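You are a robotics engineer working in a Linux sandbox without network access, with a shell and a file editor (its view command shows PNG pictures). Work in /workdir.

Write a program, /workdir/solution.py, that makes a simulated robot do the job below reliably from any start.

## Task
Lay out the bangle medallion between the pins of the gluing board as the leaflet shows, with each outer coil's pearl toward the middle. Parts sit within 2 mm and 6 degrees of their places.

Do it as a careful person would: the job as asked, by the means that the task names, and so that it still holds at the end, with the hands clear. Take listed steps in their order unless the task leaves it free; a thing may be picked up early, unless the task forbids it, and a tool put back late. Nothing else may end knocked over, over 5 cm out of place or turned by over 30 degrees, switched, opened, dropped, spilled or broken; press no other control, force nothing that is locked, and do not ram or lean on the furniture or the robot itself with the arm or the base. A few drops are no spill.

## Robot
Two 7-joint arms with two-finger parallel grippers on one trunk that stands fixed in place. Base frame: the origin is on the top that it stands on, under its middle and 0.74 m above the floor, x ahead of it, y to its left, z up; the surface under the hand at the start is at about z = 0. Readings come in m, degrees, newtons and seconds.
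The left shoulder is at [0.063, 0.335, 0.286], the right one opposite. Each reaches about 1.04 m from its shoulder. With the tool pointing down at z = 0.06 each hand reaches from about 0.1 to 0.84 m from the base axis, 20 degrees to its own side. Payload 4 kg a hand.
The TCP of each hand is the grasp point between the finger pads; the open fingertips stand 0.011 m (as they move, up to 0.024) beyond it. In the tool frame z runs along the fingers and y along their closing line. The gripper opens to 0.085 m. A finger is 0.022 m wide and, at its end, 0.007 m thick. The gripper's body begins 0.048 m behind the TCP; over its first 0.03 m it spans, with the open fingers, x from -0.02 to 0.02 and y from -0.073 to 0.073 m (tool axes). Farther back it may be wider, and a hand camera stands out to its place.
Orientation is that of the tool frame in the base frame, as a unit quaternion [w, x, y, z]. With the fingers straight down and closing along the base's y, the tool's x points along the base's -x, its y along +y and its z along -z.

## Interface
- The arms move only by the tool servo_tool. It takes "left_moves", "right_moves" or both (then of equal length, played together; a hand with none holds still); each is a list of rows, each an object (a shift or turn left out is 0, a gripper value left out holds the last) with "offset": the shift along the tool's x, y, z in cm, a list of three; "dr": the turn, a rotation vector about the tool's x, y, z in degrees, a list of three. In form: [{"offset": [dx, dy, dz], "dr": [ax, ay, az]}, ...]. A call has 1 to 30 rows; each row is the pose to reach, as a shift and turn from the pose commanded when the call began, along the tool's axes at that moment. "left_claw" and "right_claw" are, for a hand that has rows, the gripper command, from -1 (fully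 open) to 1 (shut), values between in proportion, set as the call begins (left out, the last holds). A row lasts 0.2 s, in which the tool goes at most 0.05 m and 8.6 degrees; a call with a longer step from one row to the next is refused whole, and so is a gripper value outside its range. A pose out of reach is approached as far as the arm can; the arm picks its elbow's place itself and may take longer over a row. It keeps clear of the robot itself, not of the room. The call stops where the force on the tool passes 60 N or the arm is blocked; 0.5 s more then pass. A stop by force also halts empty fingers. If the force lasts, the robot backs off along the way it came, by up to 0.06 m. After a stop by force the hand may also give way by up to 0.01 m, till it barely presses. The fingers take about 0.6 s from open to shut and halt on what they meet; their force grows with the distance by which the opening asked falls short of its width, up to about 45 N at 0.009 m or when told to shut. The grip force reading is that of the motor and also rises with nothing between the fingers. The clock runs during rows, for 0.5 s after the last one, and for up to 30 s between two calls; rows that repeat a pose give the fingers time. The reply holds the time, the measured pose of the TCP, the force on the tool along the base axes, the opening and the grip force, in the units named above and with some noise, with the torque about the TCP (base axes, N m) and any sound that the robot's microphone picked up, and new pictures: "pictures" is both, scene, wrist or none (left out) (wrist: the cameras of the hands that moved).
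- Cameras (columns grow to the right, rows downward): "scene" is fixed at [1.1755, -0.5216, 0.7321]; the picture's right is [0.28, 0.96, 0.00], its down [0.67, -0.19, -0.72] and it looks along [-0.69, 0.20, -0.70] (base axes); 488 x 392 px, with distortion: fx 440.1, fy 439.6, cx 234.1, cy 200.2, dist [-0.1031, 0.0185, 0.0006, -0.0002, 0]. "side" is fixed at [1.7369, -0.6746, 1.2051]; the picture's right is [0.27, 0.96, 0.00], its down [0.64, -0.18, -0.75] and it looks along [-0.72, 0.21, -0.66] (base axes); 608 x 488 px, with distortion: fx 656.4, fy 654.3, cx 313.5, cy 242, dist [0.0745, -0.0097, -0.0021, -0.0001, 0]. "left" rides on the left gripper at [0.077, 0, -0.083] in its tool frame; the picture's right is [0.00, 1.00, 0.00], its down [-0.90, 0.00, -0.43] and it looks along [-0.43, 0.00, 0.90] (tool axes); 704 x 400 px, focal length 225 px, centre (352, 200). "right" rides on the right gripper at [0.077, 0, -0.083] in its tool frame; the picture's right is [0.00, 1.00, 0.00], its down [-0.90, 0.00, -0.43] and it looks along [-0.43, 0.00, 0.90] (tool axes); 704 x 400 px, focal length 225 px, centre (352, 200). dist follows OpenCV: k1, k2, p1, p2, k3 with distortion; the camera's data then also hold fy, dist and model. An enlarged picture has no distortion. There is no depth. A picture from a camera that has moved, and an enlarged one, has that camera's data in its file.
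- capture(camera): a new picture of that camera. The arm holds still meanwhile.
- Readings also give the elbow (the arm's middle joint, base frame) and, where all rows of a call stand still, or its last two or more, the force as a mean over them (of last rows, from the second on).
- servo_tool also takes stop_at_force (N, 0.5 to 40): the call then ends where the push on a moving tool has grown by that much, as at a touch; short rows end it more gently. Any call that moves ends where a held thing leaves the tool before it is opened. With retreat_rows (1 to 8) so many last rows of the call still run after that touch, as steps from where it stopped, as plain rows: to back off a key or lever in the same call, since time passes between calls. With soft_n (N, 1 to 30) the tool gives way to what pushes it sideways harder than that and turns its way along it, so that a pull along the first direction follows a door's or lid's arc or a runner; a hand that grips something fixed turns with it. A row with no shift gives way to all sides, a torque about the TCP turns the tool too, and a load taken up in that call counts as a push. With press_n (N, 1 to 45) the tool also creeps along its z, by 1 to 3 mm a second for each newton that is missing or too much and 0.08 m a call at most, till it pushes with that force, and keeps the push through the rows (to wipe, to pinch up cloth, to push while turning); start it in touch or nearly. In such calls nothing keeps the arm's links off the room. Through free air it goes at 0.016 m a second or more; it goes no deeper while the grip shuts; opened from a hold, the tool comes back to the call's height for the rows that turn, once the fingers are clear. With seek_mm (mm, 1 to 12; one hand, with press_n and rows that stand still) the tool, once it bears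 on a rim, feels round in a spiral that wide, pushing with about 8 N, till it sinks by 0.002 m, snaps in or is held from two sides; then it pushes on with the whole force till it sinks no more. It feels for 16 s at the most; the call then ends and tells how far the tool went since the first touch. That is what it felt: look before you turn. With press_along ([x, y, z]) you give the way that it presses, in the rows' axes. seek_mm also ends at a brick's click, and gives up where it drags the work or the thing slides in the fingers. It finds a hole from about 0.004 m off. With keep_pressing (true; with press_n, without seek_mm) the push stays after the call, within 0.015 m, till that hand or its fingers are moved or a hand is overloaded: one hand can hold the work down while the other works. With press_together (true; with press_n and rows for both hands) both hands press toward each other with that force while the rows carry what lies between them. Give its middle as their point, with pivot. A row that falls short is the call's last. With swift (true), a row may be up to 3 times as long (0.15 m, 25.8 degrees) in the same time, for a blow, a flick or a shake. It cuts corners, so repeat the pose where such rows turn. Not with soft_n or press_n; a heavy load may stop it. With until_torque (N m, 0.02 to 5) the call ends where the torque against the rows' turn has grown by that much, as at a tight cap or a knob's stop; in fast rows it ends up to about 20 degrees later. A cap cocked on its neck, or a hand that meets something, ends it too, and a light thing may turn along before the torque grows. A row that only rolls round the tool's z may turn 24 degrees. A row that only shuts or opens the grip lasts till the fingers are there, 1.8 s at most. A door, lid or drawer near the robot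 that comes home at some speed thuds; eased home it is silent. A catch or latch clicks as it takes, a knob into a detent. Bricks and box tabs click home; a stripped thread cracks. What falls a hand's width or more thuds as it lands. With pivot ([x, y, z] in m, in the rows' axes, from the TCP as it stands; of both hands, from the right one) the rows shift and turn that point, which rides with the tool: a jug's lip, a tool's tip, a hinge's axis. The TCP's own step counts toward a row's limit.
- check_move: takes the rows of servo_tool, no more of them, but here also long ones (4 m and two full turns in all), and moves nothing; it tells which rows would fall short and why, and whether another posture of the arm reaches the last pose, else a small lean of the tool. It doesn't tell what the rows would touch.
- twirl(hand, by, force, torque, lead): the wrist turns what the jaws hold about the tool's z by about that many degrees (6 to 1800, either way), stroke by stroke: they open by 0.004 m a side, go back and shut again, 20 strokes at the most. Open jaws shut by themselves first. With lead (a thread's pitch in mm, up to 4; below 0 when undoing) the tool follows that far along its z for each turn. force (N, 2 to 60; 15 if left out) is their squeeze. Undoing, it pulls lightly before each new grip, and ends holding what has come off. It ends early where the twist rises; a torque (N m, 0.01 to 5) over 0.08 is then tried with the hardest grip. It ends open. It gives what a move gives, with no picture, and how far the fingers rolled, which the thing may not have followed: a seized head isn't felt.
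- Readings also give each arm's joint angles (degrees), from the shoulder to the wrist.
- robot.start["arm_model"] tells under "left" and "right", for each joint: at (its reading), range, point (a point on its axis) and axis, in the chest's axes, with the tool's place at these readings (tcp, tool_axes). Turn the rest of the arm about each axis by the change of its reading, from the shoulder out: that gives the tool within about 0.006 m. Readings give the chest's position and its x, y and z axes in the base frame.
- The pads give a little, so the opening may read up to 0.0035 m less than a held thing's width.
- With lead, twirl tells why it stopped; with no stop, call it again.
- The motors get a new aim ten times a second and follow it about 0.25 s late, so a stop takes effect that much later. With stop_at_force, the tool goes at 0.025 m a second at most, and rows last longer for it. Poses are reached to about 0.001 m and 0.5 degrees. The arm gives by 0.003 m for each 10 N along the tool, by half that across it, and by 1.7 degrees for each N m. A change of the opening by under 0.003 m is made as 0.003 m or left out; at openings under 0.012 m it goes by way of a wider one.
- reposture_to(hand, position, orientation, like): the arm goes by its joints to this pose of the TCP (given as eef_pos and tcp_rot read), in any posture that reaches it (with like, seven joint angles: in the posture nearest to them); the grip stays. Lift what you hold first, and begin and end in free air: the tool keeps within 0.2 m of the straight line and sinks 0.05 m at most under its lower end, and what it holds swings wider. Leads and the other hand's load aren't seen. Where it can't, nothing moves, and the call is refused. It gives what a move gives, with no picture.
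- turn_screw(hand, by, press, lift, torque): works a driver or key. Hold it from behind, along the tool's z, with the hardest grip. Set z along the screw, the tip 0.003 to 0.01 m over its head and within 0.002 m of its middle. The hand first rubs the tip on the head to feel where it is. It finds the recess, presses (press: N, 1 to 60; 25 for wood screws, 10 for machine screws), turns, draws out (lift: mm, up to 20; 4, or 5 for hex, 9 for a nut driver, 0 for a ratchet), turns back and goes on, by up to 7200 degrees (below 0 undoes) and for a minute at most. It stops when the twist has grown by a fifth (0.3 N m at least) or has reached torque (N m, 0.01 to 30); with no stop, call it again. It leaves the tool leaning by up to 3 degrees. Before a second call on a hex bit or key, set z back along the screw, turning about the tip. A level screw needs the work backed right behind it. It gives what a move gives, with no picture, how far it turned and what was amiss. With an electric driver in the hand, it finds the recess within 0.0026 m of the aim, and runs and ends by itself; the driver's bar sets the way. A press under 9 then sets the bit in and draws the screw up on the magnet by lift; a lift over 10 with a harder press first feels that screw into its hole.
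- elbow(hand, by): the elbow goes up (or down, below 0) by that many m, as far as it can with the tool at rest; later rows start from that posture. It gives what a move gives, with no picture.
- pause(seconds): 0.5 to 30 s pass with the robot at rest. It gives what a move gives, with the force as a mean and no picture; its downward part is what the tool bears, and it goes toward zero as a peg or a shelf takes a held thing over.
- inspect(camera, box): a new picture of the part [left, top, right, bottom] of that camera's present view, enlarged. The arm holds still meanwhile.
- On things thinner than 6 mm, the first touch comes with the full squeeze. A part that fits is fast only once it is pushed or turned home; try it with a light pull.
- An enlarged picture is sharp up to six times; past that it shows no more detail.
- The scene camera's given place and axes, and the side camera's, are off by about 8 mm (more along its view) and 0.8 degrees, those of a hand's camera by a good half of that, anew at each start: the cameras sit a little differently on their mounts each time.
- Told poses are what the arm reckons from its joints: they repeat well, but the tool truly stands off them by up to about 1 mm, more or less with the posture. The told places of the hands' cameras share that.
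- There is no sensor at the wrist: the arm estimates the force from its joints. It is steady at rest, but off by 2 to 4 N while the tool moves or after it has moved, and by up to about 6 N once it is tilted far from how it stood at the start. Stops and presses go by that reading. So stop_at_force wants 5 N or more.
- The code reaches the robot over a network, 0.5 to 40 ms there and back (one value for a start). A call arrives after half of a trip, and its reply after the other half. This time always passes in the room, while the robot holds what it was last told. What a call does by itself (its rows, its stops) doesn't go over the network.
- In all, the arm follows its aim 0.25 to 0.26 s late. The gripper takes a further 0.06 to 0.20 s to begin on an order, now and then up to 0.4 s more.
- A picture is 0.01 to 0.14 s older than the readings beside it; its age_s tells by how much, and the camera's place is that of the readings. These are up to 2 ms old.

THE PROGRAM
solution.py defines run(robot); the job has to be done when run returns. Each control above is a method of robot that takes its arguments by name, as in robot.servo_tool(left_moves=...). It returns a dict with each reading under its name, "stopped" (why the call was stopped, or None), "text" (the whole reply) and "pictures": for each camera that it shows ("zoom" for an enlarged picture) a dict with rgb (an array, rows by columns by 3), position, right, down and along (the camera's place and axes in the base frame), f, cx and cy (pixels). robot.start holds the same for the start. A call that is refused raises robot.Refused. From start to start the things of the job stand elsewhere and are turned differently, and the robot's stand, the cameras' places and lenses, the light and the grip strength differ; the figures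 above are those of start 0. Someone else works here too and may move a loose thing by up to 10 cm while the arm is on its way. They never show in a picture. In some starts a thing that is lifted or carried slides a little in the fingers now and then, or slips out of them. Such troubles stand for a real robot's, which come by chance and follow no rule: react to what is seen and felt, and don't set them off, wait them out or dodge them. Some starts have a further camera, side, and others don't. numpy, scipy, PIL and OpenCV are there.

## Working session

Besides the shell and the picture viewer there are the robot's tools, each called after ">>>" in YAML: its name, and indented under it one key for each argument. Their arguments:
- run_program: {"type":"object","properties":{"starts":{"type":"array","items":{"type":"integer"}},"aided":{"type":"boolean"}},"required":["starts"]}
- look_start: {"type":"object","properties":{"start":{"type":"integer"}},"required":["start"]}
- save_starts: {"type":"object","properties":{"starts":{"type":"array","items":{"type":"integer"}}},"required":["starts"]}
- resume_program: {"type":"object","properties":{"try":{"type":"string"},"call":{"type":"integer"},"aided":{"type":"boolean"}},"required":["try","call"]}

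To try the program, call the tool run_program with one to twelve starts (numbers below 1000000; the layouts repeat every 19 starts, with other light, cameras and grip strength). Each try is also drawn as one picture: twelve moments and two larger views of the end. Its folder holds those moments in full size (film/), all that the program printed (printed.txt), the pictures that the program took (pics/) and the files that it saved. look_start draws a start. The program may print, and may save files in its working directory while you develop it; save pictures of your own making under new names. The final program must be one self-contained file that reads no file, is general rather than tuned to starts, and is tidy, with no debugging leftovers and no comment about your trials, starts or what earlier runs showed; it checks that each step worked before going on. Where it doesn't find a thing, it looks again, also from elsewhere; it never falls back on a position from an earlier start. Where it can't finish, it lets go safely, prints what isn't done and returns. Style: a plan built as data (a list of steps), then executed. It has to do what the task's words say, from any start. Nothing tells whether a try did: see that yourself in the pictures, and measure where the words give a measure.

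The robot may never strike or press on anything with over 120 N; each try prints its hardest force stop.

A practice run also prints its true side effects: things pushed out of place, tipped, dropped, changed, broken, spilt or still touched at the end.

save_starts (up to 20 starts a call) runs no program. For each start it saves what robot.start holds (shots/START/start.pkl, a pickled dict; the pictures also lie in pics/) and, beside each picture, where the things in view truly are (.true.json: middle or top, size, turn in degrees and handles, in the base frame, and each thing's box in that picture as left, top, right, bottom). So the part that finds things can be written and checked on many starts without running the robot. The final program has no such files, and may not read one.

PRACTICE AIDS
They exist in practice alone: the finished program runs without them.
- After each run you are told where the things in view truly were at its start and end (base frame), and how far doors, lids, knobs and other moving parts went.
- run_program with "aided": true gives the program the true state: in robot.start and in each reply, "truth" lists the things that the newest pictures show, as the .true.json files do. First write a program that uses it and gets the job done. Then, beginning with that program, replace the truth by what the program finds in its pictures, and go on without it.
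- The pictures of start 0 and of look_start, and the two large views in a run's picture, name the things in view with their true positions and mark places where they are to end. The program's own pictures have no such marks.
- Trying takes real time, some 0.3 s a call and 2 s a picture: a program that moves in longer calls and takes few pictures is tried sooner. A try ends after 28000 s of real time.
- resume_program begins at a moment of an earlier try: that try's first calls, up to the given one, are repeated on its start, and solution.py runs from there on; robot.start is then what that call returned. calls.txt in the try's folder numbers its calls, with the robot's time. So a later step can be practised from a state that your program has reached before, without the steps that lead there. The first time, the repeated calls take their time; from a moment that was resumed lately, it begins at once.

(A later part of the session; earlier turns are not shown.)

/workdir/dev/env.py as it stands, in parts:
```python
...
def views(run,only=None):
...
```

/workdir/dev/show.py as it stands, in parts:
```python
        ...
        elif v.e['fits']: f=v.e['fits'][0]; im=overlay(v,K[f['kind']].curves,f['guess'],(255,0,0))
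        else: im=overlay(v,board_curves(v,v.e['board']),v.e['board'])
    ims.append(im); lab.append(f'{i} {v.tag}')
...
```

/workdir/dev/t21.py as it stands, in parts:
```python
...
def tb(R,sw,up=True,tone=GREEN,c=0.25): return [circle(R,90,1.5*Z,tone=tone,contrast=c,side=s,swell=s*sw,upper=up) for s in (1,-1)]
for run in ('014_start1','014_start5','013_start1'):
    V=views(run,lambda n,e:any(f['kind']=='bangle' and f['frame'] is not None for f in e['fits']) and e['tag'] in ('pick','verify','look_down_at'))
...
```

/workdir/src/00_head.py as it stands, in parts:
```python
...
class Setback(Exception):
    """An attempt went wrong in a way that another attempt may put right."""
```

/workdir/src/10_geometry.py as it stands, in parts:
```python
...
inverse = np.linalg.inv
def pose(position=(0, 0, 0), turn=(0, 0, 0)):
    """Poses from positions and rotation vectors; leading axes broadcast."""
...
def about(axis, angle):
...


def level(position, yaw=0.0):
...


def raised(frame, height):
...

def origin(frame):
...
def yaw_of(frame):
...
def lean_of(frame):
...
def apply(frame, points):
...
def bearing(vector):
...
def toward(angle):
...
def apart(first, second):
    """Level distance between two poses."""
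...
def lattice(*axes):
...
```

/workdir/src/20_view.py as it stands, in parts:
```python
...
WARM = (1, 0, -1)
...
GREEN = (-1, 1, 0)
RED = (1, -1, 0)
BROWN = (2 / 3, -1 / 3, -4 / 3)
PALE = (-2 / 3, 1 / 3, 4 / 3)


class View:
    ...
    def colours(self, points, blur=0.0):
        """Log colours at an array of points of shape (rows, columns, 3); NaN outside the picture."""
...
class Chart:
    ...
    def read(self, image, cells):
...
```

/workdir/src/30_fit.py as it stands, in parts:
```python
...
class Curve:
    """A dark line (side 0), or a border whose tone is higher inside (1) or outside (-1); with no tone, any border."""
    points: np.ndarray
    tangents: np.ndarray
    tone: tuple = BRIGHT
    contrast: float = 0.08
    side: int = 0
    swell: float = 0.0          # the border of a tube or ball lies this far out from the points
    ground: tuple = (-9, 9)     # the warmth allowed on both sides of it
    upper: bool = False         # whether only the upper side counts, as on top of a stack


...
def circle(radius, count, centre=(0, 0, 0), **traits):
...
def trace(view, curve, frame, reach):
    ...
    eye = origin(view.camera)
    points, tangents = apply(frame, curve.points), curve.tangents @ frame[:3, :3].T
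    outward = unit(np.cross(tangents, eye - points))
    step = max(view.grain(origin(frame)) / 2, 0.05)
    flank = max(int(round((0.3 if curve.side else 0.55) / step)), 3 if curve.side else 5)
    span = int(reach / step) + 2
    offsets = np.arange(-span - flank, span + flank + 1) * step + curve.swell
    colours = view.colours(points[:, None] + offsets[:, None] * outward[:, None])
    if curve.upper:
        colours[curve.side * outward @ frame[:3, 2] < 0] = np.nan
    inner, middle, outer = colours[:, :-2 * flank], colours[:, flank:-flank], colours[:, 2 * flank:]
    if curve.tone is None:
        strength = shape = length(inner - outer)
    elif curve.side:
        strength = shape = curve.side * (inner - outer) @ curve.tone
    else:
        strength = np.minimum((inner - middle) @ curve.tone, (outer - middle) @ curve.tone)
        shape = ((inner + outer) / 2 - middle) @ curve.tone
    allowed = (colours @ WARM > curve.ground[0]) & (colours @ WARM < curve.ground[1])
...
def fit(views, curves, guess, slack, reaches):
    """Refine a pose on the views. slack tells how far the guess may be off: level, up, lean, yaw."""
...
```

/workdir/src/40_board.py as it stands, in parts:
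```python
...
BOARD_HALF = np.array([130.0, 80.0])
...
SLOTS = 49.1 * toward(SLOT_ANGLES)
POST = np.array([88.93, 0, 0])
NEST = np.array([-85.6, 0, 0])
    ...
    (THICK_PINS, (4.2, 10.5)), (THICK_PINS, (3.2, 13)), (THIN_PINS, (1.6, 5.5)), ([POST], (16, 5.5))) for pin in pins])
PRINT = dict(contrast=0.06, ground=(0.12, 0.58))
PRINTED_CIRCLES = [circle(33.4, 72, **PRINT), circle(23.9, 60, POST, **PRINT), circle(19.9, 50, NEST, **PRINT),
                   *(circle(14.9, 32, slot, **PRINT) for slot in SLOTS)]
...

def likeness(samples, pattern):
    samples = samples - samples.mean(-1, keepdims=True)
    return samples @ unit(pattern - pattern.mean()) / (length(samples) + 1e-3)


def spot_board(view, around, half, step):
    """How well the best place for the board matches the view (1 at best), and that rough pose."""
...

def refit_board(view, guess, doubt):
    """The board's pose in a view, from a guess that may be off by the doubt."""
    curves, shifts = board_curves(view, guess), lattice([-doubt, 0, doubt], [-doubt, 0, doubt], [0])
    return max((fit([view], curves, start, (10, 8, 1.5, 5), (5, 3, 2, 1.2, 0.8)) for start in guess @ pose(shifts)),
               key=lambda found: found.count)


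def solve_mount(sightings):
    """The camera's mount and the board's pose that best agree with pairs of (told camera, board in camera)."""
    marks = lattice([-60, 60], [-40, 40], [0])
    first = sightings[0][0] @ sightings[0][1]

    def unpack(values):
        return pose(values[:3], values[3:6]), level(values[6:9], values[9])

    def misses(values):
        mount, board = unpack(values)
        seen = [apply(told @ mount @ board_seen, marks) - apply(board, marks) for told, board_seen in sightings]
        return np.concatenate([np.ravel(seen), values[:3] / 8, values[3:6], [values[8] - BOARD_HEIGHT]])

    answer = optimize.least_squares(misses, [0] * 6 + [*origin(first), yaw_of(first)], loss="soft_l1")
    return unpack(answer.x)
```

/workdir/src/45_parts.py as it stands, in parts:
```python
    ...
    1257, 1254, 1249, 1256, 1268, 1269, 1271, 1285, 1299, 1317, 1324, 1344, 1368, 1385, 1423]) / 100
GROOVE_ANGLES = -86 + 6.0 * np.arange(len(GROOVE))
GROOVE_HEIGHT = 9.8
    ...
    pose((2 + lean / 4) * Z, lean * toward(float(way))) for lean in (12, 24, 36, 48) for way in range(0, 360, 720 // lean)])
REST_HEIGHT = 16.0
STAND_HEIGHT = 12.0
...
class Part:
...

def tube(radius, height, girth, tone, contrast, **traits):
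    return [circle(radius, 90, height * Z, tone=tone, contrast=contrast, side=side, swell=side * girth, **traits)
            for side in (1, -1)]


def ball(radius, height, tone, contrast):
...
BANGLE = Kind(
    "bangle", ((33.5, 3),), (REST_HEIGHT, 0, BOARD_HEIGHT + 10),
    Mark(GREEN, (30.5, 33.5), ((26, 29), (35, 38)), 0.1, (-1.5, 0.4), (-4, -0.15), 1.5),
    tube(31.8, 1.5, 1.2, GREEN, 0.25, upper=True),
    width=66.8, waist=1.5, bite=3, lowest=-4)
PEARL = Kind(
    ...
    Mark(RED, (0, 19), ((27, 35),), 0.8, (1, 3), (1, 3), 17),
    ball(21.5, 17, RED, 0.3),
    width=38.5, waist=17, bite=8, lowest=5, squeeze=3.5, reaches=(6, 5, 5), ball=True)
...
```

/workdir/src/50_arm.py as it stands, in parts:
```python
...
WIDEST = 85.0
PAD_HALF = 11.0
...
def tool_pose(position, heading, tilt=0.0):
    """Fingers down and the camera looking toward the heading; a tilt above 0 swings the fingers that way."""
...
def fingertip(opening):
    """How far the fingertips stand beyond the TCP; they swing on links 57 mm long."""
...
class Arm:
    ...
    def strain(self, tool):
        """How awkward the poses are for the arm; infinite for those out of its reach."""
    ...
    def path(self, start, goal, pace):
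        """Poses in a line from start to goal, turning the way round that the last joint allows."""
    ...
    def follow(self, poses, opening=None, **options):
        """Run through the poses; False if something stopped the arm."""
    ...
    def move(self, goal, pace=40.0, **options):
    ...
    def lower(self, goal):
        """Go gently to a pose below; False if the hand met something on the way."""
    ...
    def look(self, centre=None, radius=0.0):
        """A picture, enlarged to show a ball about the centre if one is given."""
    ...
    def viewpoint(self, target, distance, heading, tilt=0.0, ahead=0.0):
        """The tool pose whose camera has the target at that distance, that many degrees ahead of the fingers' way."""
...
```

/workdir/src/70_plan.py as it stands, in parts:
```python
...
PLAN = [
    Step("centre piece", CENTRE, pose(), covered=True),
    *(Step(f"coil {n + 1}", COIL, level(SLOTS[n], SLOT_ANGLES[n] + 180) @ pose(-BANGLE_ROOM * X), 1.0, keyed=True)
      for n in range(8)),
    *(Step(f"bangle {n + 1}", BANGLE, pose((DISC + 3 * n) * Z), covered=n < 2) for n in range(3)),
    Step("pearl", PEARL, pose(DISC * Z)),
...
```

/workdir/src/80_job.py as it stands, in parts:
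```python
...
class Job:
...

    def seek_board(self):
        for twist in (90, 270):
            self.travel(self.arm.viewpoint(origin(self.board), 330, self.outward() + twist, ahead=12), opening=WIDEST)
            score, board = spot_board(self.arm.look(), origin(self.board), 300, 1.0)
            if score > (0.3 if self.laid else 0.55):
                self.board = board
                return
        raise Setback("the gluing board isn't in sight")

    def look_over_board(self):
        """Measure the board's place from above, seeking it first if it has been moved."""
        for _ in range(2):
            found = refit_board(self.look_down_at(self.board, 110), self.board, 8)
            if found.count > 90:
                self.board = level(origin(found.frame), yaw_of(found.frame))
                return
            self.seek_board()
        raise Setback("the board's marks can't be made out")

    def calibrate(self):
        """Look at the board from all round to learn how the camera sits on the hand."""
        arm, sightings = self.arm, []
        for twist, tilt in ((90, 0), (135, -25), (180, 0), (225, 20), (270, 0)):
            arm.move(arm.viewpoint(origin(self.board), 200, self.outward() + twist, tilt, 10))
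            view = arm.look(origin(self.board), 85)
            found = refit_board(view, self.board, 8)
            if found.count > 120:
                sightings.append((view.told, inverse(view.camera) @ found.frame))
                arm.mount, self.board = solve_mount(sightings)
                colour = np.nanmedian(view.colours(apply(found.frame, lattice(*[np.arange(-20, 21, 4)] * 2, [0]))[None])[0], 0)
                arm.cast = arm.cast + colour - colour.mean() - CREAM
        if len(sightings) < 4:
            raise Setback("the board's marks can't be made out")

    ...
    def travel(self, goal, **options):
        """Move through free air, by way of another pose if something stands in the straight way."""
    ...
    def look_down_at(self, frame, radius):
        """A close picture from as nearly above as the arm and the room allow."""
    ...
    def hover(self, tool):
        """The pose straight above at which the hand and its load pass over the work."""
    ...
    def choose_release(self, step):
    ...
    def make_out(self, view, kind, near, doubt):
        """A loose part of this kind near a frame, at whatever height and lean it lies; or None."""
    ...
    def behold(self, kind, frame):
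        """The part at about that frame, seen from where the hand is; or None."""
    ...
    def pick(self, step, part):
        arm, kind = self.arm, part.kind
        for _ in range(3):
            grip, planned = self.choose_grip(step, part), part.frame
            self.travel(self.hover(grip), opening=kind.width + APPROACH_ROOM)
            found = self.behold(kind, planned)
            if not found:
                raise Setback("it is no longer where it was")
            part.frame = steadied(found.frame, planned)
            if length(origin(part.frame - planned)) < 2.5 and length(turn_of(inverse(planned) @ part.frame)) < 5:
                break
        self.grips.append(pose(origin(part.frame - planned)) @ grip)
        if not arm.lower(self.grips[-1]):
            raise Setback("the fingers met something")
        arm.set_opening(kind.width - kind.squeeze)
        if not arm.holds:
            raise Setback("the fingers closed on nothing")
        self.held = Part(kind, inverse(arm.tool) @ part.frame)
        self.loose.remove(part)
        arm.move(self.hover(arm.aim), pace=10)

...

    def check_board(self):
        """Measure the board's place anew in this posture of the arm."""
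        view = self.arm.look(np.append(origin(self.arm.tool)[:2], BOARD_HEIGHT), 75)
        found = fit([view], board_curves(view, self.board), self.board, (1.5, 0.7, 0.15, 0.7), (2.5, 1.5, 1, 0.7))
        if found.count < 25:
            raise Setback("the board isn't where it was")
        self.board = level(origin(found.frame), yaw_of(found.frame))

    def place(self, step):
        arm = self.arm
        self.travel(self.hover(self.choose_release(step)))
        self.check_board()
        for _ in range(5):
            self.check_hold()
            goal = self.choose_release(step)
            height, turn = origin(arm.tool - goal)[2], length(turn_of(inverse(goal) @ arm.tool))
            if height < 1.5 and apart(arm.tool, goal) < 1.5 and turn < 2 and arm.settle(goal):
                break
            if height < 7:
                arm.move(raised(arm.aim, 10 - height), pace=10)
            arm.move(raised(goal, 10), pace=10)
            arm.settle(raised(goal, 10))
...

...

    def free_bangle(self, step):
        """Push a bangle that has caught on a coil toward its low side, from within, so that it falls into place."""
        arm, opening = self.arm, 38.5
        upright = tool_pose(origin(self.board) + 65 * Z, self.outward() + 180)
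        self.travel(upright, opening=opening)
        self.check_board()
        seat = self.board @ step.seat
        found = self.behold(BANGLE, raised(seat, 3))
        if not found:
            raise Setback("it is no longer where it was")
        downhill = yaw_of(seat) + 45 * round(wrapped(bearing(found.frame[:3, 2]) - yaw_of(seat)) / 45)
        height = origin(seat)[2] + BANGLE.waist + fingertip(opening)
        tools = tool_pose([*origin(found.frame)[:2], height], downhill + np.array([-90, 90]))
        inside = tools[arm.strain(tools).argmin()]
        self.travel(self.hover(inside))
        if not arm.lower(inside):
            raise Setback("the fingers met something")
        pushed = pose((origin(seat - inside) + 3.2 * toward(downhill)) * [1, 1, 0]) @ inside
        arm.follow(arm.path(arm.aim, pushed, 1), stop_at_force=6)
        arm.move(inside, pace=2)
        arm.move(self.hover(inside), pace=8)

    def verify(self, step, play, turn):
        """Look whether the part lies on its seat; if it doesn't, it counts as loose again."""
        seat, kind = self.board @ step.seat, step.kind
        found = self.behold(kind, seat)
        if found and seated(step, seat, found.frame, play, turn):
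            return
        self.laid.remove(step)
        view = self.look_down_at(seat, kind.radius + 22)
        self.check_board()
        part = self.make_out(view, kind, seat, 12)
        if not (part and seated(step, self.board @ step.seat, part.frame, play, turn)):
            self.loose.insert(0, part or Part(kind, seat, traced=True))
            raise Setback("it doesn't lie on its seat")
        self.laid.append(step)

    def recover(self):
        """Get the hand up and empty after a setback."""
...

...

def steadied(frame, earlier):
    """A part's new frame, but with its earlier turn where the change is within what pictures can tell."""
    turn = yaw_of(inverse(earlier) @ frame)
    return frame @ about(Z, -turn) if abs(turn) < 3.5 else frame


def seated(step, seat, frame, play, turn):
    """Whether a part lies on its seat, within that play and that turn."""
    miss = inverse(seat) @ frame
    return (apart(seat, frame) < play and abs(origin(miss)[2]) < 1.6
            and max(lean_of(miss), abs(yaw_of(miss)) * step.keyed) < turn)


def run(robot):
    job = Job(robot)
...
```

```bash
cd /workdir && python - <<'E'
def sub(f,a,b):
    s=open(f).read(); assert s.count(a)==1,(f,a,s.count(a)); open(f,'w').write(s.replace(a,b))
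def between(f,a,b,new):
    s=open(f).read(); i=s.index(a); k=s.index(b,i); open(f,'w').write(s[:i]+new+s[k:])
P='src/30_fit.py'
sub(P,"    upper: bool = False         # whether only the upper side counts, as on top of a stack\n","")
sub(P,"""    if curve.upper:
        colours[curve.side * outward @ frame[:3, 2] < 0] = np.nan
""","")
sub('src/20_view.py',"PALE = (-2 / 3, 1 / 3, 4 / 3)\n","")
P='src/45_parts.py'
sub(P,'''def tube(radius, height, girth, tone, contrast, **traits):
    return [circle(radius, 90, height * Z, tone=tone, contrast=contrast, side=side, swell=side * girth, **traits)
            for side in (1, -1)]''','''def tube(radius, height, girth, tone, contrast):
    return [circle(radius, 90, height * Z, tone=tone, contrast=contrast, side=side, swell=side * girth)
            for side in (1, -1)]''')
sub(P,'tube(31.8, 1.5, 1.2, GREEN, 0.25, upper=True)','tube(31.95, 1.5, 1.25, GREEN, 0.25)')
sub(P,'width=66.8, waist=1.5, bite=3, lowest=-4)','width=66.8, waist=1.5, bite=3.3, lowest=-4, share=0.45, reaches=(3, 1.6, 1.2))')
sub(P,'ball(21.5, 17, RED, 0.3)','ball(21.5, 15.5, RED, 0.3)')
sub(P,'GROOVE_ANGLES = -86 +','GROOVE_ANGLES = -86.6 +')
P='src/40_board.py'
between(P,'PRINT = dict','def likeness','''PRINTED_CIRCLES = [(np.zeros(3), 33.4), (POST, 23.9), (NEST, 19.9), *((slot, 14.9) for slot in SLOTS)]


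def board_curves(view, board, taken):
    """The printed circles but for the seats taken, and the edges of the top that stand out against the table."""
    curves = [circle(radius, int(2.2 * radius), centre, contrast=0.06, ground=(0.12, 0.58))
              for centre, radius in PRINTED_CIRCLES if all(apart(pose(centre), seat) > 5 for seat in taken)]
    eye = origin(inverse(board) @ view.camera)
    for quarter in range(4):
        outward, along = toward(90.0 * quarter), toward(90.0 * quarter + 90)
        distance, half = np.roll(BOARD_HALF, quarter)
        if eye @ outward < distance - 5:
            points = distance * outward + np.outer(np.arange(8 - half, half - 7, 4), along)
            curves.append(Curve(points, np.tile(along, (len(points), 1)), WARM, 0.1, 1, -0.35, (-0.3, 0.58)))
    return curves


''')
between(P,'def refit_board','def solve_mount','''def refit_board(view, guess, taken=()):
    """The board's pose in a view, from a guess that may be off by a finger's width."""
    curves, shifts = board_curves(view, guess, taken), lattice([-8, 0, 8], [-8, 0, 8], [0])
    return max((fit([view], curves, start, (10, 8, 1.5, 5), (5, 3, 2, 1.2, 0.8)) for start in guess @ pose(shifts)),
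               key=lambda found: found.count)


''')
P='src/80_job.py'
between(P,'    def seek_board','    def calibrate','''    def seek_board(self):
        """Find the board roughly. With parts on it its two ends look alike, and then the lesser turn counts."""
        for twist in (90, 270):
            self.travel(self.arm.viewpoint(origin(self.board), 330, self.outward() + twist, ahead=12), opening=WIDEST)
            score, board = spot_board(self.arm.look(), origin(self.board), 300, 1.0)
            if score > (0.3 if self.laid else 0.55):
                reverse = self.laid and abs(yaw_of(inverse(self.board) @ board)) > 90
                self.board = board @ about(Z, 180 if reverse else 0)
                return
        raise Setback("the gluing board isn't in sight")

    def look_over_board(self):
        """Measure the board's place from above, seeking it first if it has been moved."""
        for _ in range(2):
            found = refit_board(self.look_down_at(self.board, 125), self.board, [step.seat for step in self.laid])
            if found.share > 0.5:
                self.board = level(origin(found.frame), yaw_of(found.frame))
                return
            self.seek_board()
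        raise Setback("the board's marks can't be made out")

''')
sub(P,'refit_board(view, self.board, 8)','refit_board(view, self.board)')
between(P,'    def check_board','    def place','''    def check_board(self, step):
        """Measure the board's place about a seat anew, in this posture of the arm."""
        view = self.arm.look(apply(self.board, [0.7 * origin(step.seat)])[0], 85)
        curves = board_curves(view, self.board, [other.seat for other in self.laid])
        found = fit([view], curves, self.board, (1.5, 0.7, 0.15, 0.7), (2.5, 1.5, 1, 0.7))
        if found.share < 0.3:
            raise Setback("the board isn't where it was")
        self.board = level(origin(found.frame), yaw_of(found.frame))

''')
sub(P,'''        self.travel(self.hover(self.choose_release(step)))
        self.check_board()''','''        self.travel(self.hover(self.choose_release(step)))
        self.check_board(step)''')
between(P,'    def free_bangle','    def recover','''    def free_bangle(self, step):
        """Push a bangle that has caught on a coil toward its low side, from within, so that it falls into place."""
        arm, opening = self.arm, 38.0
        self.travel(tool_pose(origin(self.board) + 65 * Z, self.outward() + 180), opening=opening)
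        self.check_board(step)
        seat = self.board @ step.seat
        found = self.behold(BANGLE, raised(seat, 3))
        if not found:
            raise Setback("it is no longer where it was")
        downhill = bearing(origin(seat - found.frame) + 25 * found.frame[:3, 2])
        slack = np.sqrt(BANGLE_BORE ** 2 - (arm.opening / 2 + 7) ** 2) - PAD_HALF
        tips = origin(found.frame)[2] - (PAD_HALF + slack) * np.tan(np.radians(lean_of(found.frame)))
        height = max(tips + 0.5, origin(seat)[2] + 1.2) + fingertip(opening)
        tools = tool_pose([*origin(found.frame)[:2], height], downhill + np.array([0, 180]))
        inside = tools[arm.strain(tools).argmin()]
        self.travel(self.hover(inside))
        arm.lower(inside)
        if origin(arm.tool - inside)[2] < 2:
            pushed = pose((origin(seat - inside) + (slack + 0.4) * toward(downhill)) * [1, 1, 0]) @ inside
            arm.follow(arm.path(arm.aim, pushed, 1.5), stop_at_force=6)
            arm.move(pose(origin(seat - inside) * [1, 1, 0]) @ inside, pace=3)
        arm.move(self.hover(arm.aim), pace=8)

    def verify(self, step, play, turn):
        """Look whether the part lies on its seat, if need be from a second side; if not, it counts as loose."""
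        kind = step.kind
        found = self.behold(kind, self.board @ step.seat)
        if not (found and seated(step, self.board @ step.seat, found.frame, play, turn)):
            view = self.look_down_at(self.board @ step.seat, kind.radius + 22)
            self.check_board(step)
            self.laid.remove(step)
            part = self.make_out(view, kind, self.board @ step.seat, 12)
            if not (part and seated(step, self.board @ step.seat, part.frame, play, turn)):
                self.loose.insert(0, part or Part(kind, self.board @ step.seat, traced=True))
                raise Setback("it doesn't lie on its seat")
            self.laid.append(step)

''')
sub(P,'''                self.laid.append(step)
                return self.verify(''','''                self.laid.append(step)
                self.check_board(step)
                return self.verify(''')
sub(P,'''            and max(lean_of(miss)''','''            and max(lean_of(miss)''')
sub(P,'abs(origin(miss)[2]) < 1.6','-1.6 < origin(miss)[2] < 2.2')
between(P,'def steadied','def seated','''def steadied(frame, earlier):
    """A part's new frame, its turn averaged with the earlier one where the change is within what pictures can tell."""
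    turn = yaw_of(inverse(earlier) @ frame)
    return frame @ about(Z, -turn / 2) if abs(turn) < 4.5 else frame


def grounded(kind, frame):
    """A part's frame, brought nearly to the height that it must have if it lies flat at one of its levels."""
    misses = origin(frame)[2] - np.array(kind.levels)
    miss = misses[np.abs(misses).argmin()]
    return raised(frame, -0.7 * miss) if abs(miss) < 2 and lean_of(frame) < 3 else frame


''')
sub(P,'part.frame = steadied(found.frame, planned)','part.frame = grounded(kind, steadied(found.frame, planned))')
sub('src/45_parts.py','REST_HEIGHT = 16.0','BANGLE_BORE = 30.5\nREST_HEIGHT = 16.0')
s=open('dev/show.py').read().replace("board_curves(v,v.e['board'])","board_curves(v,v.e['board'],[])"); open('dev/show.py','w').write(s)
E
cd dev && cat > t23.py <<'E'
from env import *
for run in ('014_start1','014_start5'):
    V=views(run,lambda n,e:e['tag']=='check_board' or (e['tag']=='look_down_at' and e['step']=='review' and not e['fits']))
    for i,v in enumerate(V):
        if not v: continue
        st=v.e['step']; names=[s.name for s in PLAN]; k=names.index(st) if st in names else 15
        if i>200 and run=='014_start1': break
        taken=[s.seat for s in PLAN[:k]]; b=v.e['board']
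        if v.tag=='check_board':
            f=fit([v],board_curves(v,b,taken),b,(1.5,0.7,0.15,0.7),(2.5,1.5,1,0.7))
            sh=[fit([v],board_curves(v,b@pose(d),taken),b@pose(d),(1.5,0.7,0.15,0.7),(2.5,1.5,1,0.7)).share for d in ([30,0,0],[0,30,0],[20,20,0])]
        else: f=refit_board(v,b,taken); sh=[refit_board(v,b@pose(d),taken).share for d in ([40,0,0],[0,40,0],[30,30,0])]
        print(run[-1],i,st[:9],v.tag[:5],origin(f.frame),'%.2f %.2f/%d'%(yaw_of(f.frame),f.share,f.count),np.array(sh))
E
python t23.py
```

```text
1 16 centre pi check [ 496.92 -449.86   18.12] -134.98 0.53/269 [0.14 0.05 0.04]
1 22 coil 1 check [ 497.01 -449.44   18.41] -134.92 0.69/214 [0.22 0.06 0.02]
1 28 coil 2 check [ 497.35 -449.7    18.13] -134.99 0.44/148 [0.06 0.09 0.04]
1 34 coil 3 check [ 496.91 -448.86   18.62] -134.89 0.69/188 [0.17 0.03 0.05]
1 39 coil 3 check [ 497.28 -449.38   18.87] -134.98 0.74/122 [0.16 0.13 0.02]
1 42 coil 3 check [ 496.48 -449.08   17.56] -134.93 0.53/173 [0.01 0.12 0.03]
1 50 coil 4 check [ 496.94 -449.21   18.17] -135.01 0.55/141 [0.12 0.07 0.04]
1 56 coil 5 check [ 496.95 -449.79   17.84] -134.92 0.68/165 [0.29 0.11 0.03]
1 62 coil 6 check [ 496.62 -449.55   17.95] -134.99 0.67/159 [0.06 0.18 0.03]
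1 67 coil 6 check [ 496.49 -449.46   18.35] -134.92 0.80/186 [0.31 0.07 0.03]
1 70 coil 6 check [ 496.39 -449.95   17.82] -134.93 0.63/143 [0.02 0.18 0.03]
1 75 coil 6 check [ 496.36 -449.34   17.98] -134.92 0.77/179 [0.32 0.08 0.03]
1 87 coil 6 check [ 496.85 -449.41   18.12] -134.94 0.54/147 [0.07 0.1  0.05]
1 93 coil 7 check [ 496.96 -449.37   18.13] -135.00 0.57/109 [0.11 0.04 0.02]
1 99 coil 8 check [ 496.41 -449.39   17.8 ] -134.84 0.64/116 [0.17 0.12 0.03]
1 105 bangle 1 check [ 496.09 -449.29   18.07] -134.94 0.66/132 [0.41 0.12 0.04]
1 110 bangle 1 check [ 496.97 -449.2    18.37] -134.91 0.78/104 [0.33 0.19 0.  ]
1 132 bangle 1 check [ 496.15 -449.42   17.9 ] -134.79 0.64/124 [0.3  0.16 0.06]
1 144 bangle 1 check [ 497.02 -449.44   17.95] -134.90 0.64/123 [0.3  0.13 0.03]
1 156 bangle 1 check [ 497.06 -449.42   18.08] -134.86 0.63/122 [0.3  0.16 0.04]
1 165 bangle 2 check [ 497.1  -449.73   18.2 ] -135.04 0.64/102 [0.44 0.06 0.02]
1 171 bangle 3 check [ 497.02 -449.55   17.97] -134.96 0.55/106 [0.11 0.13 0.03]
1 176 bangle 3 check [ 497.31 -449.39   18.42] -134.99 0.86/105 [0.42 0.14 0.02]
1 178 bangle 3 check [ 497.1  -449.27   18.09] -134.91 0.65/125 [0.3  0.16 0.05]
1 183 pearl check [ 496.79 -449.95   18.66] -135.24 0.72/142 [0.14 0.14 0.04]
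1 189 hanging r check [ 496.9  -449.98   18.08] -134.99 0.82/111 [0.4  0.03 0.03]
1 195 pompom check [ 497.42 -449.21   18.06] -134.85 0.54/59 [0.33 0.04 0.02]
1 199 review look_ [ 497.36 -448.22   18.01] -134.82 0.70/95 [0.35 0.33 0.05]
5 16 centre pi check [521.99 425.35  18.13] -45.06 0.54/278 [0.11 0.05 0.04]
5 22 coil 1 check [521.55 425.69  18.01] -44.92 0.62/192 [0.18 0.09 0.03]
5 28 coil 2 check [521.72 425.33  18.18] -44.98 0.62/225 [0.17 0.04 0.04]
5 34 coil 3 check [521.71 425.45  18.34] -44.88 0.59/179 [0.16 0.04 0.02]
5 40 coil 4 check [521.79 425.67  17.93] -44.96 0.53/135 [0.14 0.08 0.03]
5 46 coil 5 check [521.44 425.38  18.04] -45.03 0.56/136 [0.17 0.08 0.02]
5 52 coil 6 check [521.59 425.52  17.92] -44.96 0.58/143 [0.12 0.1  0.05]
5 58 coil 7 check [521.19 425.22  17.79] -44.88 0.40/66 [0.15 0.04 0.04]
5 64 coil 8 check [521.77 424.82  18.13] -44.91 0.55/102 [0.18 0.13 0.02]
5 71 bangle 1 check [522.09 425.63  18.12] -45.16 0.54/103 [0.29 0.12 0.03]
5 77 bangle 1 check [521.49 425.92  17.78] -44.61 0.48/58 [0.1  0.19 0.02]
5 79 bangle 1 check [521.67 425.45  17.8 ] -45.13 0.62/113 [0.3  0.15 0.04]
5 91 bangle 1 check [521.72 425.68  17.94] -45.13 0.60/109 [0.26 0.14 0.03]
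5 96 bangle 2 check [521.79 425.14  18.1 ] -44.98 0.55/103 [0.13 0.14 0.06]
5 104 bangle 3 check [522.   425.59  18.01] -45.20 0.58/115 [0.27 0.12 0.04]
5 110 pearl check [521.78 425.55  17.96] -45.15 0.60/120 [0.3  0.14 0.04]
5 116 hanging r check [521.49 425.48  18.09] -45.00 0.81/110 [0.47 0.05 0.03]
5 122 pompom check [521.88 425.57  17.82] -44.96 0.42/54 [0.16 0.14 0.03]
5 128 pompom check [521.39 425.49  17.8 ] -44.99 0.26/21 [0.03 0.21 0.05]
5 139 pompom check [521.51 425.81  17.89] -44.95 0.42/57 [0.25 0.03 0.01]
5 143 review look_ [521.82 425.67  18.21] -44.97 0.77/99 [0.54 0.23 0.05]
5 152 review check [521.49 424.8   18.4 ] -45.03 0.62/55 [0.25 0.45 0.02]
5 158 review check [521.61 425.67  17.89] -44.96 0.76/65 [0.57 0.05 0.03]
5 162 coil 7 check [521.31 425.38  17.7 ] -44.92 0.25/53 [0.08 0.05 0.04]
5 167 coil 7 check [521.59 424.76  17.58] -44.95 0.24/20 [0.16 0.07 0.  ]
```

```bash
cd /workdir && wc -l src/*.py && cat dev/build.sh && cat src/00_head.py src/10_geometry.py src/20_view.py src/30_fit.py
```

```text
   18 src/00_head.py
   79 src/10_geometry.py
   85 src/20_view.py
   81 src/30_fit.py
   80 src/40_board.py
  173 src/45_parts.py
  147 src/50_arm.py
  110 src/60_ground.py
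   32 src/70_plan.py
  477 src/80_job.py
 1282 total
#!/bin/bash
# build.sh final | dev [extra.py]
cd /workdir
if [ "$1" = final ]; then cat src/*.py > solution.py; else cat src/*.py $2 dev/hook.py > solution.py; fi
python -m py_compile solution.py && wc -l solution.py
"""Lay out the bangle medallion between the pins of the gluing board.

Lengths are in mm and angles in degrees. Poses are 4 x 4 matrices in the base frame.
One arm does the job, guided by the camera on its hand: it finds the board, calibrates
the camera on it, surveys the table and then works through PLAN, part by part.
"""
from dataclasses import dataclass

import cv2
import numpy as np
from scipy import ndimage, optimize
from scipy.spatial.transform import Rotation


class Setback(Exception):
    """An attempt went wrong in a way that another attempt may put right."""


# ---------------------------------------------------------------- geometry

X, Y, Z = np.eye(3)
inverse = np.linalg.inv


def pose(position=(0, 0, 0), turn=(0, 0, 0)):
    """Poses from positions and rotation vectors; leading axes broadcast."""
    position, turn = np.broadcast_arrays(np.asarray(position, float), np.asarray(turn, float))
    result = np.zeros(position.shape[:-1] + (4, 4))
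    rotation = Rotation.from_rotvec(np.radians(turn).reshape(-1, 3)).as_matrix()
    result[..., :3, :3] = rotation.reshape(position.shape + (3,))
    result[..., :3, 3] = position
    result[..., 3, 3] = 1
    return result


def about(axis, angle):
    return pose(turn=np.multiply.outer(angle, axis))


def level(position, yaw=0.0):
    return pose(position, np.multiply.outer(yaw, Z))


def raised(frame, height):
    return pose(np.multiply.outer(height, Z)) @ frame


def origin(frame):
    return frame[..., :3, 3]


def turn_of(frame):
    return Rotation.from_matrix(frame[..., :3, :3]).as_rotvec(degrees=True)


def yaw_of(frame):
    return bearing(frame[..., :2, 0])


def lean_of(frame):
    return np.degrees(np.arccos(np.clip(np.abs(frame[..., 2, 2]), 0, 1)))


def apply(frame, points):
    return np.asarray(points, float) @ np.swapaxes(frame[..., :3, :3], -1, -2) + frame[..., None, :3, 3]


def bearing(vector):
    return np.degrees(np.arctan2(vector[..., 1], vector[..., 0]))


def toward(angle):
    angle = np.radians(angle)
    return np.stack([np.cos(angle), np.sin(angle), 0 * angle], -1)


def wrapped(angle):
    return (angle + 180) % 360 - 180


def length(vector):
    return np.linalg.norm(vector, axis=-1)


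def unit(vector):
    return vector / length(vector)[..., None]


def apart(first, second):
    """Level distance between two poses."""
    return length(origin(first)[..., :2] - origin(second)[..., :2])


def lattice(*axes):
    return np.stack(np.meshgrid(*axes, indexing="ij"), -1).reshape(-1, len(axes)).astype(float)


# ---------------------------------------------------------------- pictures

# A tone is a weighted sum of the logarithms of red, green and blue.
BRIGHT = (1 / 3, 1 / 3, 1 / 3)
WARM = (1, 0, -1)
PINK = (1, -2, 1)
GREEN = (-1, 1, 0)
RED = (1, -1, 0)
BROWN = (2 / 3, -1 / 3, -4 / 3)


class View:
    """A picture with its camera: mount is its true pose in its told one, cast its colour cast."""

    def __init__(self, picture, mount=np.eye(4), cast=0.0):
        self.rgb = np.ascontiguousarray(picture["rgb"], np.uint8)
        axes = np.array([picture["right"], picture["down"], picture["along"]], float).T
        self.told = pose(1000 * np.array(picture["position"]), Rotation.from_matrix(axes).as_rotvec(degrees=True))
        self.mount = mount
        self.focal = np.array([picture["f"], picture.get("fy", picture["f"])])
        self.middle = np.array([picture["cx"], picture["cy"]])
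        self.distortion = picture.get("dist", (0, 0))[:2]
        self.logs = cv2.GaussianBlur(np.log(self.rgb + np.float32(10)), (0, 0), 0.7) - np.float32(cast)

    @property
    def camera(self):
        return self.told @ self.mount

    def pixels(self, points):
        seen = apply(inverse(self.camera), points)
        flat = seen[..., :2] / np.maximum(seen[..., 2:], 1e-3)
        square = np.minimum((flat ** 2).sum(-1, keepdims=True), 1.5)
        flat = flat * (1 + self.distortion[0] * square + self.distortion[1] * square ** 2)
        return np.clip(flat * self.focal + self.middle, -1e4, 1e4)

    def rays(self, pixels):
        return unit(np.column_stack([(pixels - self.middle) / self.focal, np.ones(len(pixels))]) @ self.camera[:3, :3].T)

    def grain(self, point):
        """What one pixel measures at that point."""
        return max((point - origin(self.camera)) @ self.camera[:3, 2], 20.0) / self.focal[0]

    def colours(self, points, blur=0.0):
        """Log colours at an array of points of shape (rows, columns, 3); NaN outside the picture."""
        logs = cv2.GaussianBlur(self.logs, (0, 0), blur) if blur > 0.7 else self.logs
        where = self.pixels(points).astype(np.float32)
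        return cv2.remap(logs, where, None, cv2.INTER_LINEAR, borderValue=(np.nan,) * 3)


class Chart:
    """A view redrawn as a square map of the xy plane of a frame."""

    def __init__(self, view, frame, half, step):
        self.frame, self.step, self.count = frame, step, int(half / step)
        ticks = np.arange(-self.count, self.count + 1) * step
        self.points = apply(frame, lattice(ticks, ticks, [0])).reshape(len(ticks), len(ticks), 3)
        logs = view.colours(self.points, 0.4 * step / view.grain(origin(frame)))
        self.seen = np.isfinite(logs).all(-1)
        fill = np.median(logs[self.seen], 0) if self.seen.any() else 0
        self.logs = np.where(self.seen[..., None], logs, fill).astype(np.float32)

    def tone(self, weights):
        return self.logs @ np.float32(weights)

    def band(self, image, inner, outer):
        """The mean of the image over a ring about each cell."""
        reach = int(outer / self.step) + 1
        radius = np.hypot(*np.ogrid[-reach:reach + 1, -reach:reach + 1]) * self.step
        kernel = np.clip(np.minimum(radius - inner if inner else np.inf, outer - radius) / self.step + 0.5, 0, 1)
        return cv2.filter2D(np.float32(image), -1, np.float32(kernel / kernel.sum()))

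    def peaks(self, score, spacing, least):
        """The cells of the local maxima of a score, best first."""
        top = ndimage.maximum_filter(score, 2 * int(spacing / self.step) + 1)
        cells = np.argwhere((score == top) & (score > least) & self.seen)
        return cells[np.argsort(-score[tuple(cells.T)])]

    def read(self, image, cells):
        cells = np.clip(np.rint(cells).astype(int), 0, 2 * self.count)
        return image[cells[..., 0], cells[..., 1]]

    def frame_at(self, cell, yaw=0.0):
        return self.frame @ level(np.append((np.asarray(cell) - self.count) * self.step, 0), yaw)


# ---------------------------------------------------------------- fitting outlines to pictures

@dataclass
class Curve:
    """A dark line (side 0), or a border whose tone is higher inside (1) or outside (-1); with no tone, any border."""
    points: np.ndarray
    tangents: np.ndarray
    tone: tuple = BRIGHT
    contrast: float = 0.08
    side: int = 0
    swell: float = 0.0          # the border of a tube or ball lies this far out from the points
    ground: tuple = (-9, 9)     # the warmth allowed on both sides of it


@dataclass
class Fit:
    frame: np.ndarray
    share: float                # of the curves' points in view, those that the pictures bear out
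    count: int


def circle(radius, count, centre=(0, 0, 0), **traits):
    angles = np.arange(count) * 360 / count
    return Curve(centre + radius * toward(angles), toward(angles + 90), **traits)


def trace(view, curve, frame, reach):
    """Seek a curve within reach of where the frame puts it.

    Gives a row for each point found: the point, the normal of the plane of sight in which it
    was found and that plane's distance from the base origin; also how many points were in view.
    """
    eye = origin(view.camera)
    points, tangents = apply(frame, curve.points), curve.tangents @ frame[:3, :3].T
    outward = unit(np.cross(tangents, eye - points))
    step = max(view.grain(origin(frame)) / 2, 0.05)
    flank = max(int(round((0.3 if curve.side else 0.55) / step)), 3 if curve.side else 5)
    span = int(reach / step) + 2
    offsets = np.arange(-span - flank, span + flank + 1) * step + curve.swell
    colours = view.colours(points[:, None] + offsets[:, None] * outward[:, None])
    inner, middle, outer = colours[:, :-2 * flank], colours[:, flank:-flank], colours[:, 2 * flank:]
    if curve.tone is None:
        strength = shape = length(inner - outer)
    elif curve.side:
        strength = shape = curve.side * (inner - outer) @ curve.tone
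    else:
        strength = np.minimum((inner - middle) @ curve.tone, (outer - middle) @ curve.tone)
        shape = ((inner + outer) / 2 - middle) @ curve.tone
    allowed = (colours @ WARM > curve.ground[0]) & (colours @ WARM < curve.ground[1])
    strength = np.where(allowed[:, :-2 * flank] & allowed[:, 2 * flank:], strength, 0)
    nearness = 1 - 0.4 * np.abs(np.arange(-span, span + 1)) / span
    best = np.clip(np.argmax(np.nan_to_num(strength) * nearness, 1), 1, 2 * span - 1)
    rows = np.arange(len(points))
    before, at, after = (shape[rows, best + k] for k in (-1, 0, 1))
    nudge = np.clip(0.5 * (before - after) / np.minimum(before - 2 * at + after, -1e-6), -2, 2)
    found = (strength[rows, best] > curve.contrast) & np.isfinite(nudge)
    spots = points + (offsets[best + flank] + step * nudge)[:, None] * outward
    normals = unit(np.cross(tangents, eye - spots))
    table = np.column_stack([curve.points, normals, normals @ eye - curve.swell])
    return table[found], int(np.isfinite(middle[:, span, 0]).sum())


def fit(views, curves, guess, slack, reaches):
    """Refine a pose on the views. slack tells how far the guess may be off: level, up, lean, yaw."""
    stiffness = np.diag(np.array(slack, float)[[0, 0, 1, 2, 2, 3]] ** -2)
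    frame = guess
    for reach in reaches:
        traces = [trace(view, curve, frame, reach) for view in views for curve in curves]
        local, normals, distances = np.split(np.vstack([table for table, _ in traces]), [3, 6], 1)
        for _ in range(6):
            points = apply(frame, local)
            misses = (normals * points).sum(1) - distances[:, 0]
            slopes = np.hstack([normals, np.radians(np.cross(points - origin(frame), normals))])
            weighted = slopes.T * 6 / (1 + (4 * misses / reach) ** 2)
            drift = np.append(origin(frame) - origin(guess), turn_of(frame @ inverse(guess)))
            change = -np.linalg.solve(weighted @ slopes + stiffness, weighted @ misses + stiffness @ drift)
            frame = pose(origin(frame) + change[:3], change[3:]) @ pose(-origin(frame)) @ frame
    count = int((np.abs(misses) < 0.45 * reaches[-1]).sum())
    return Fit(frame, count / max(sum(seen for _, seen in traces), 1), count)
```

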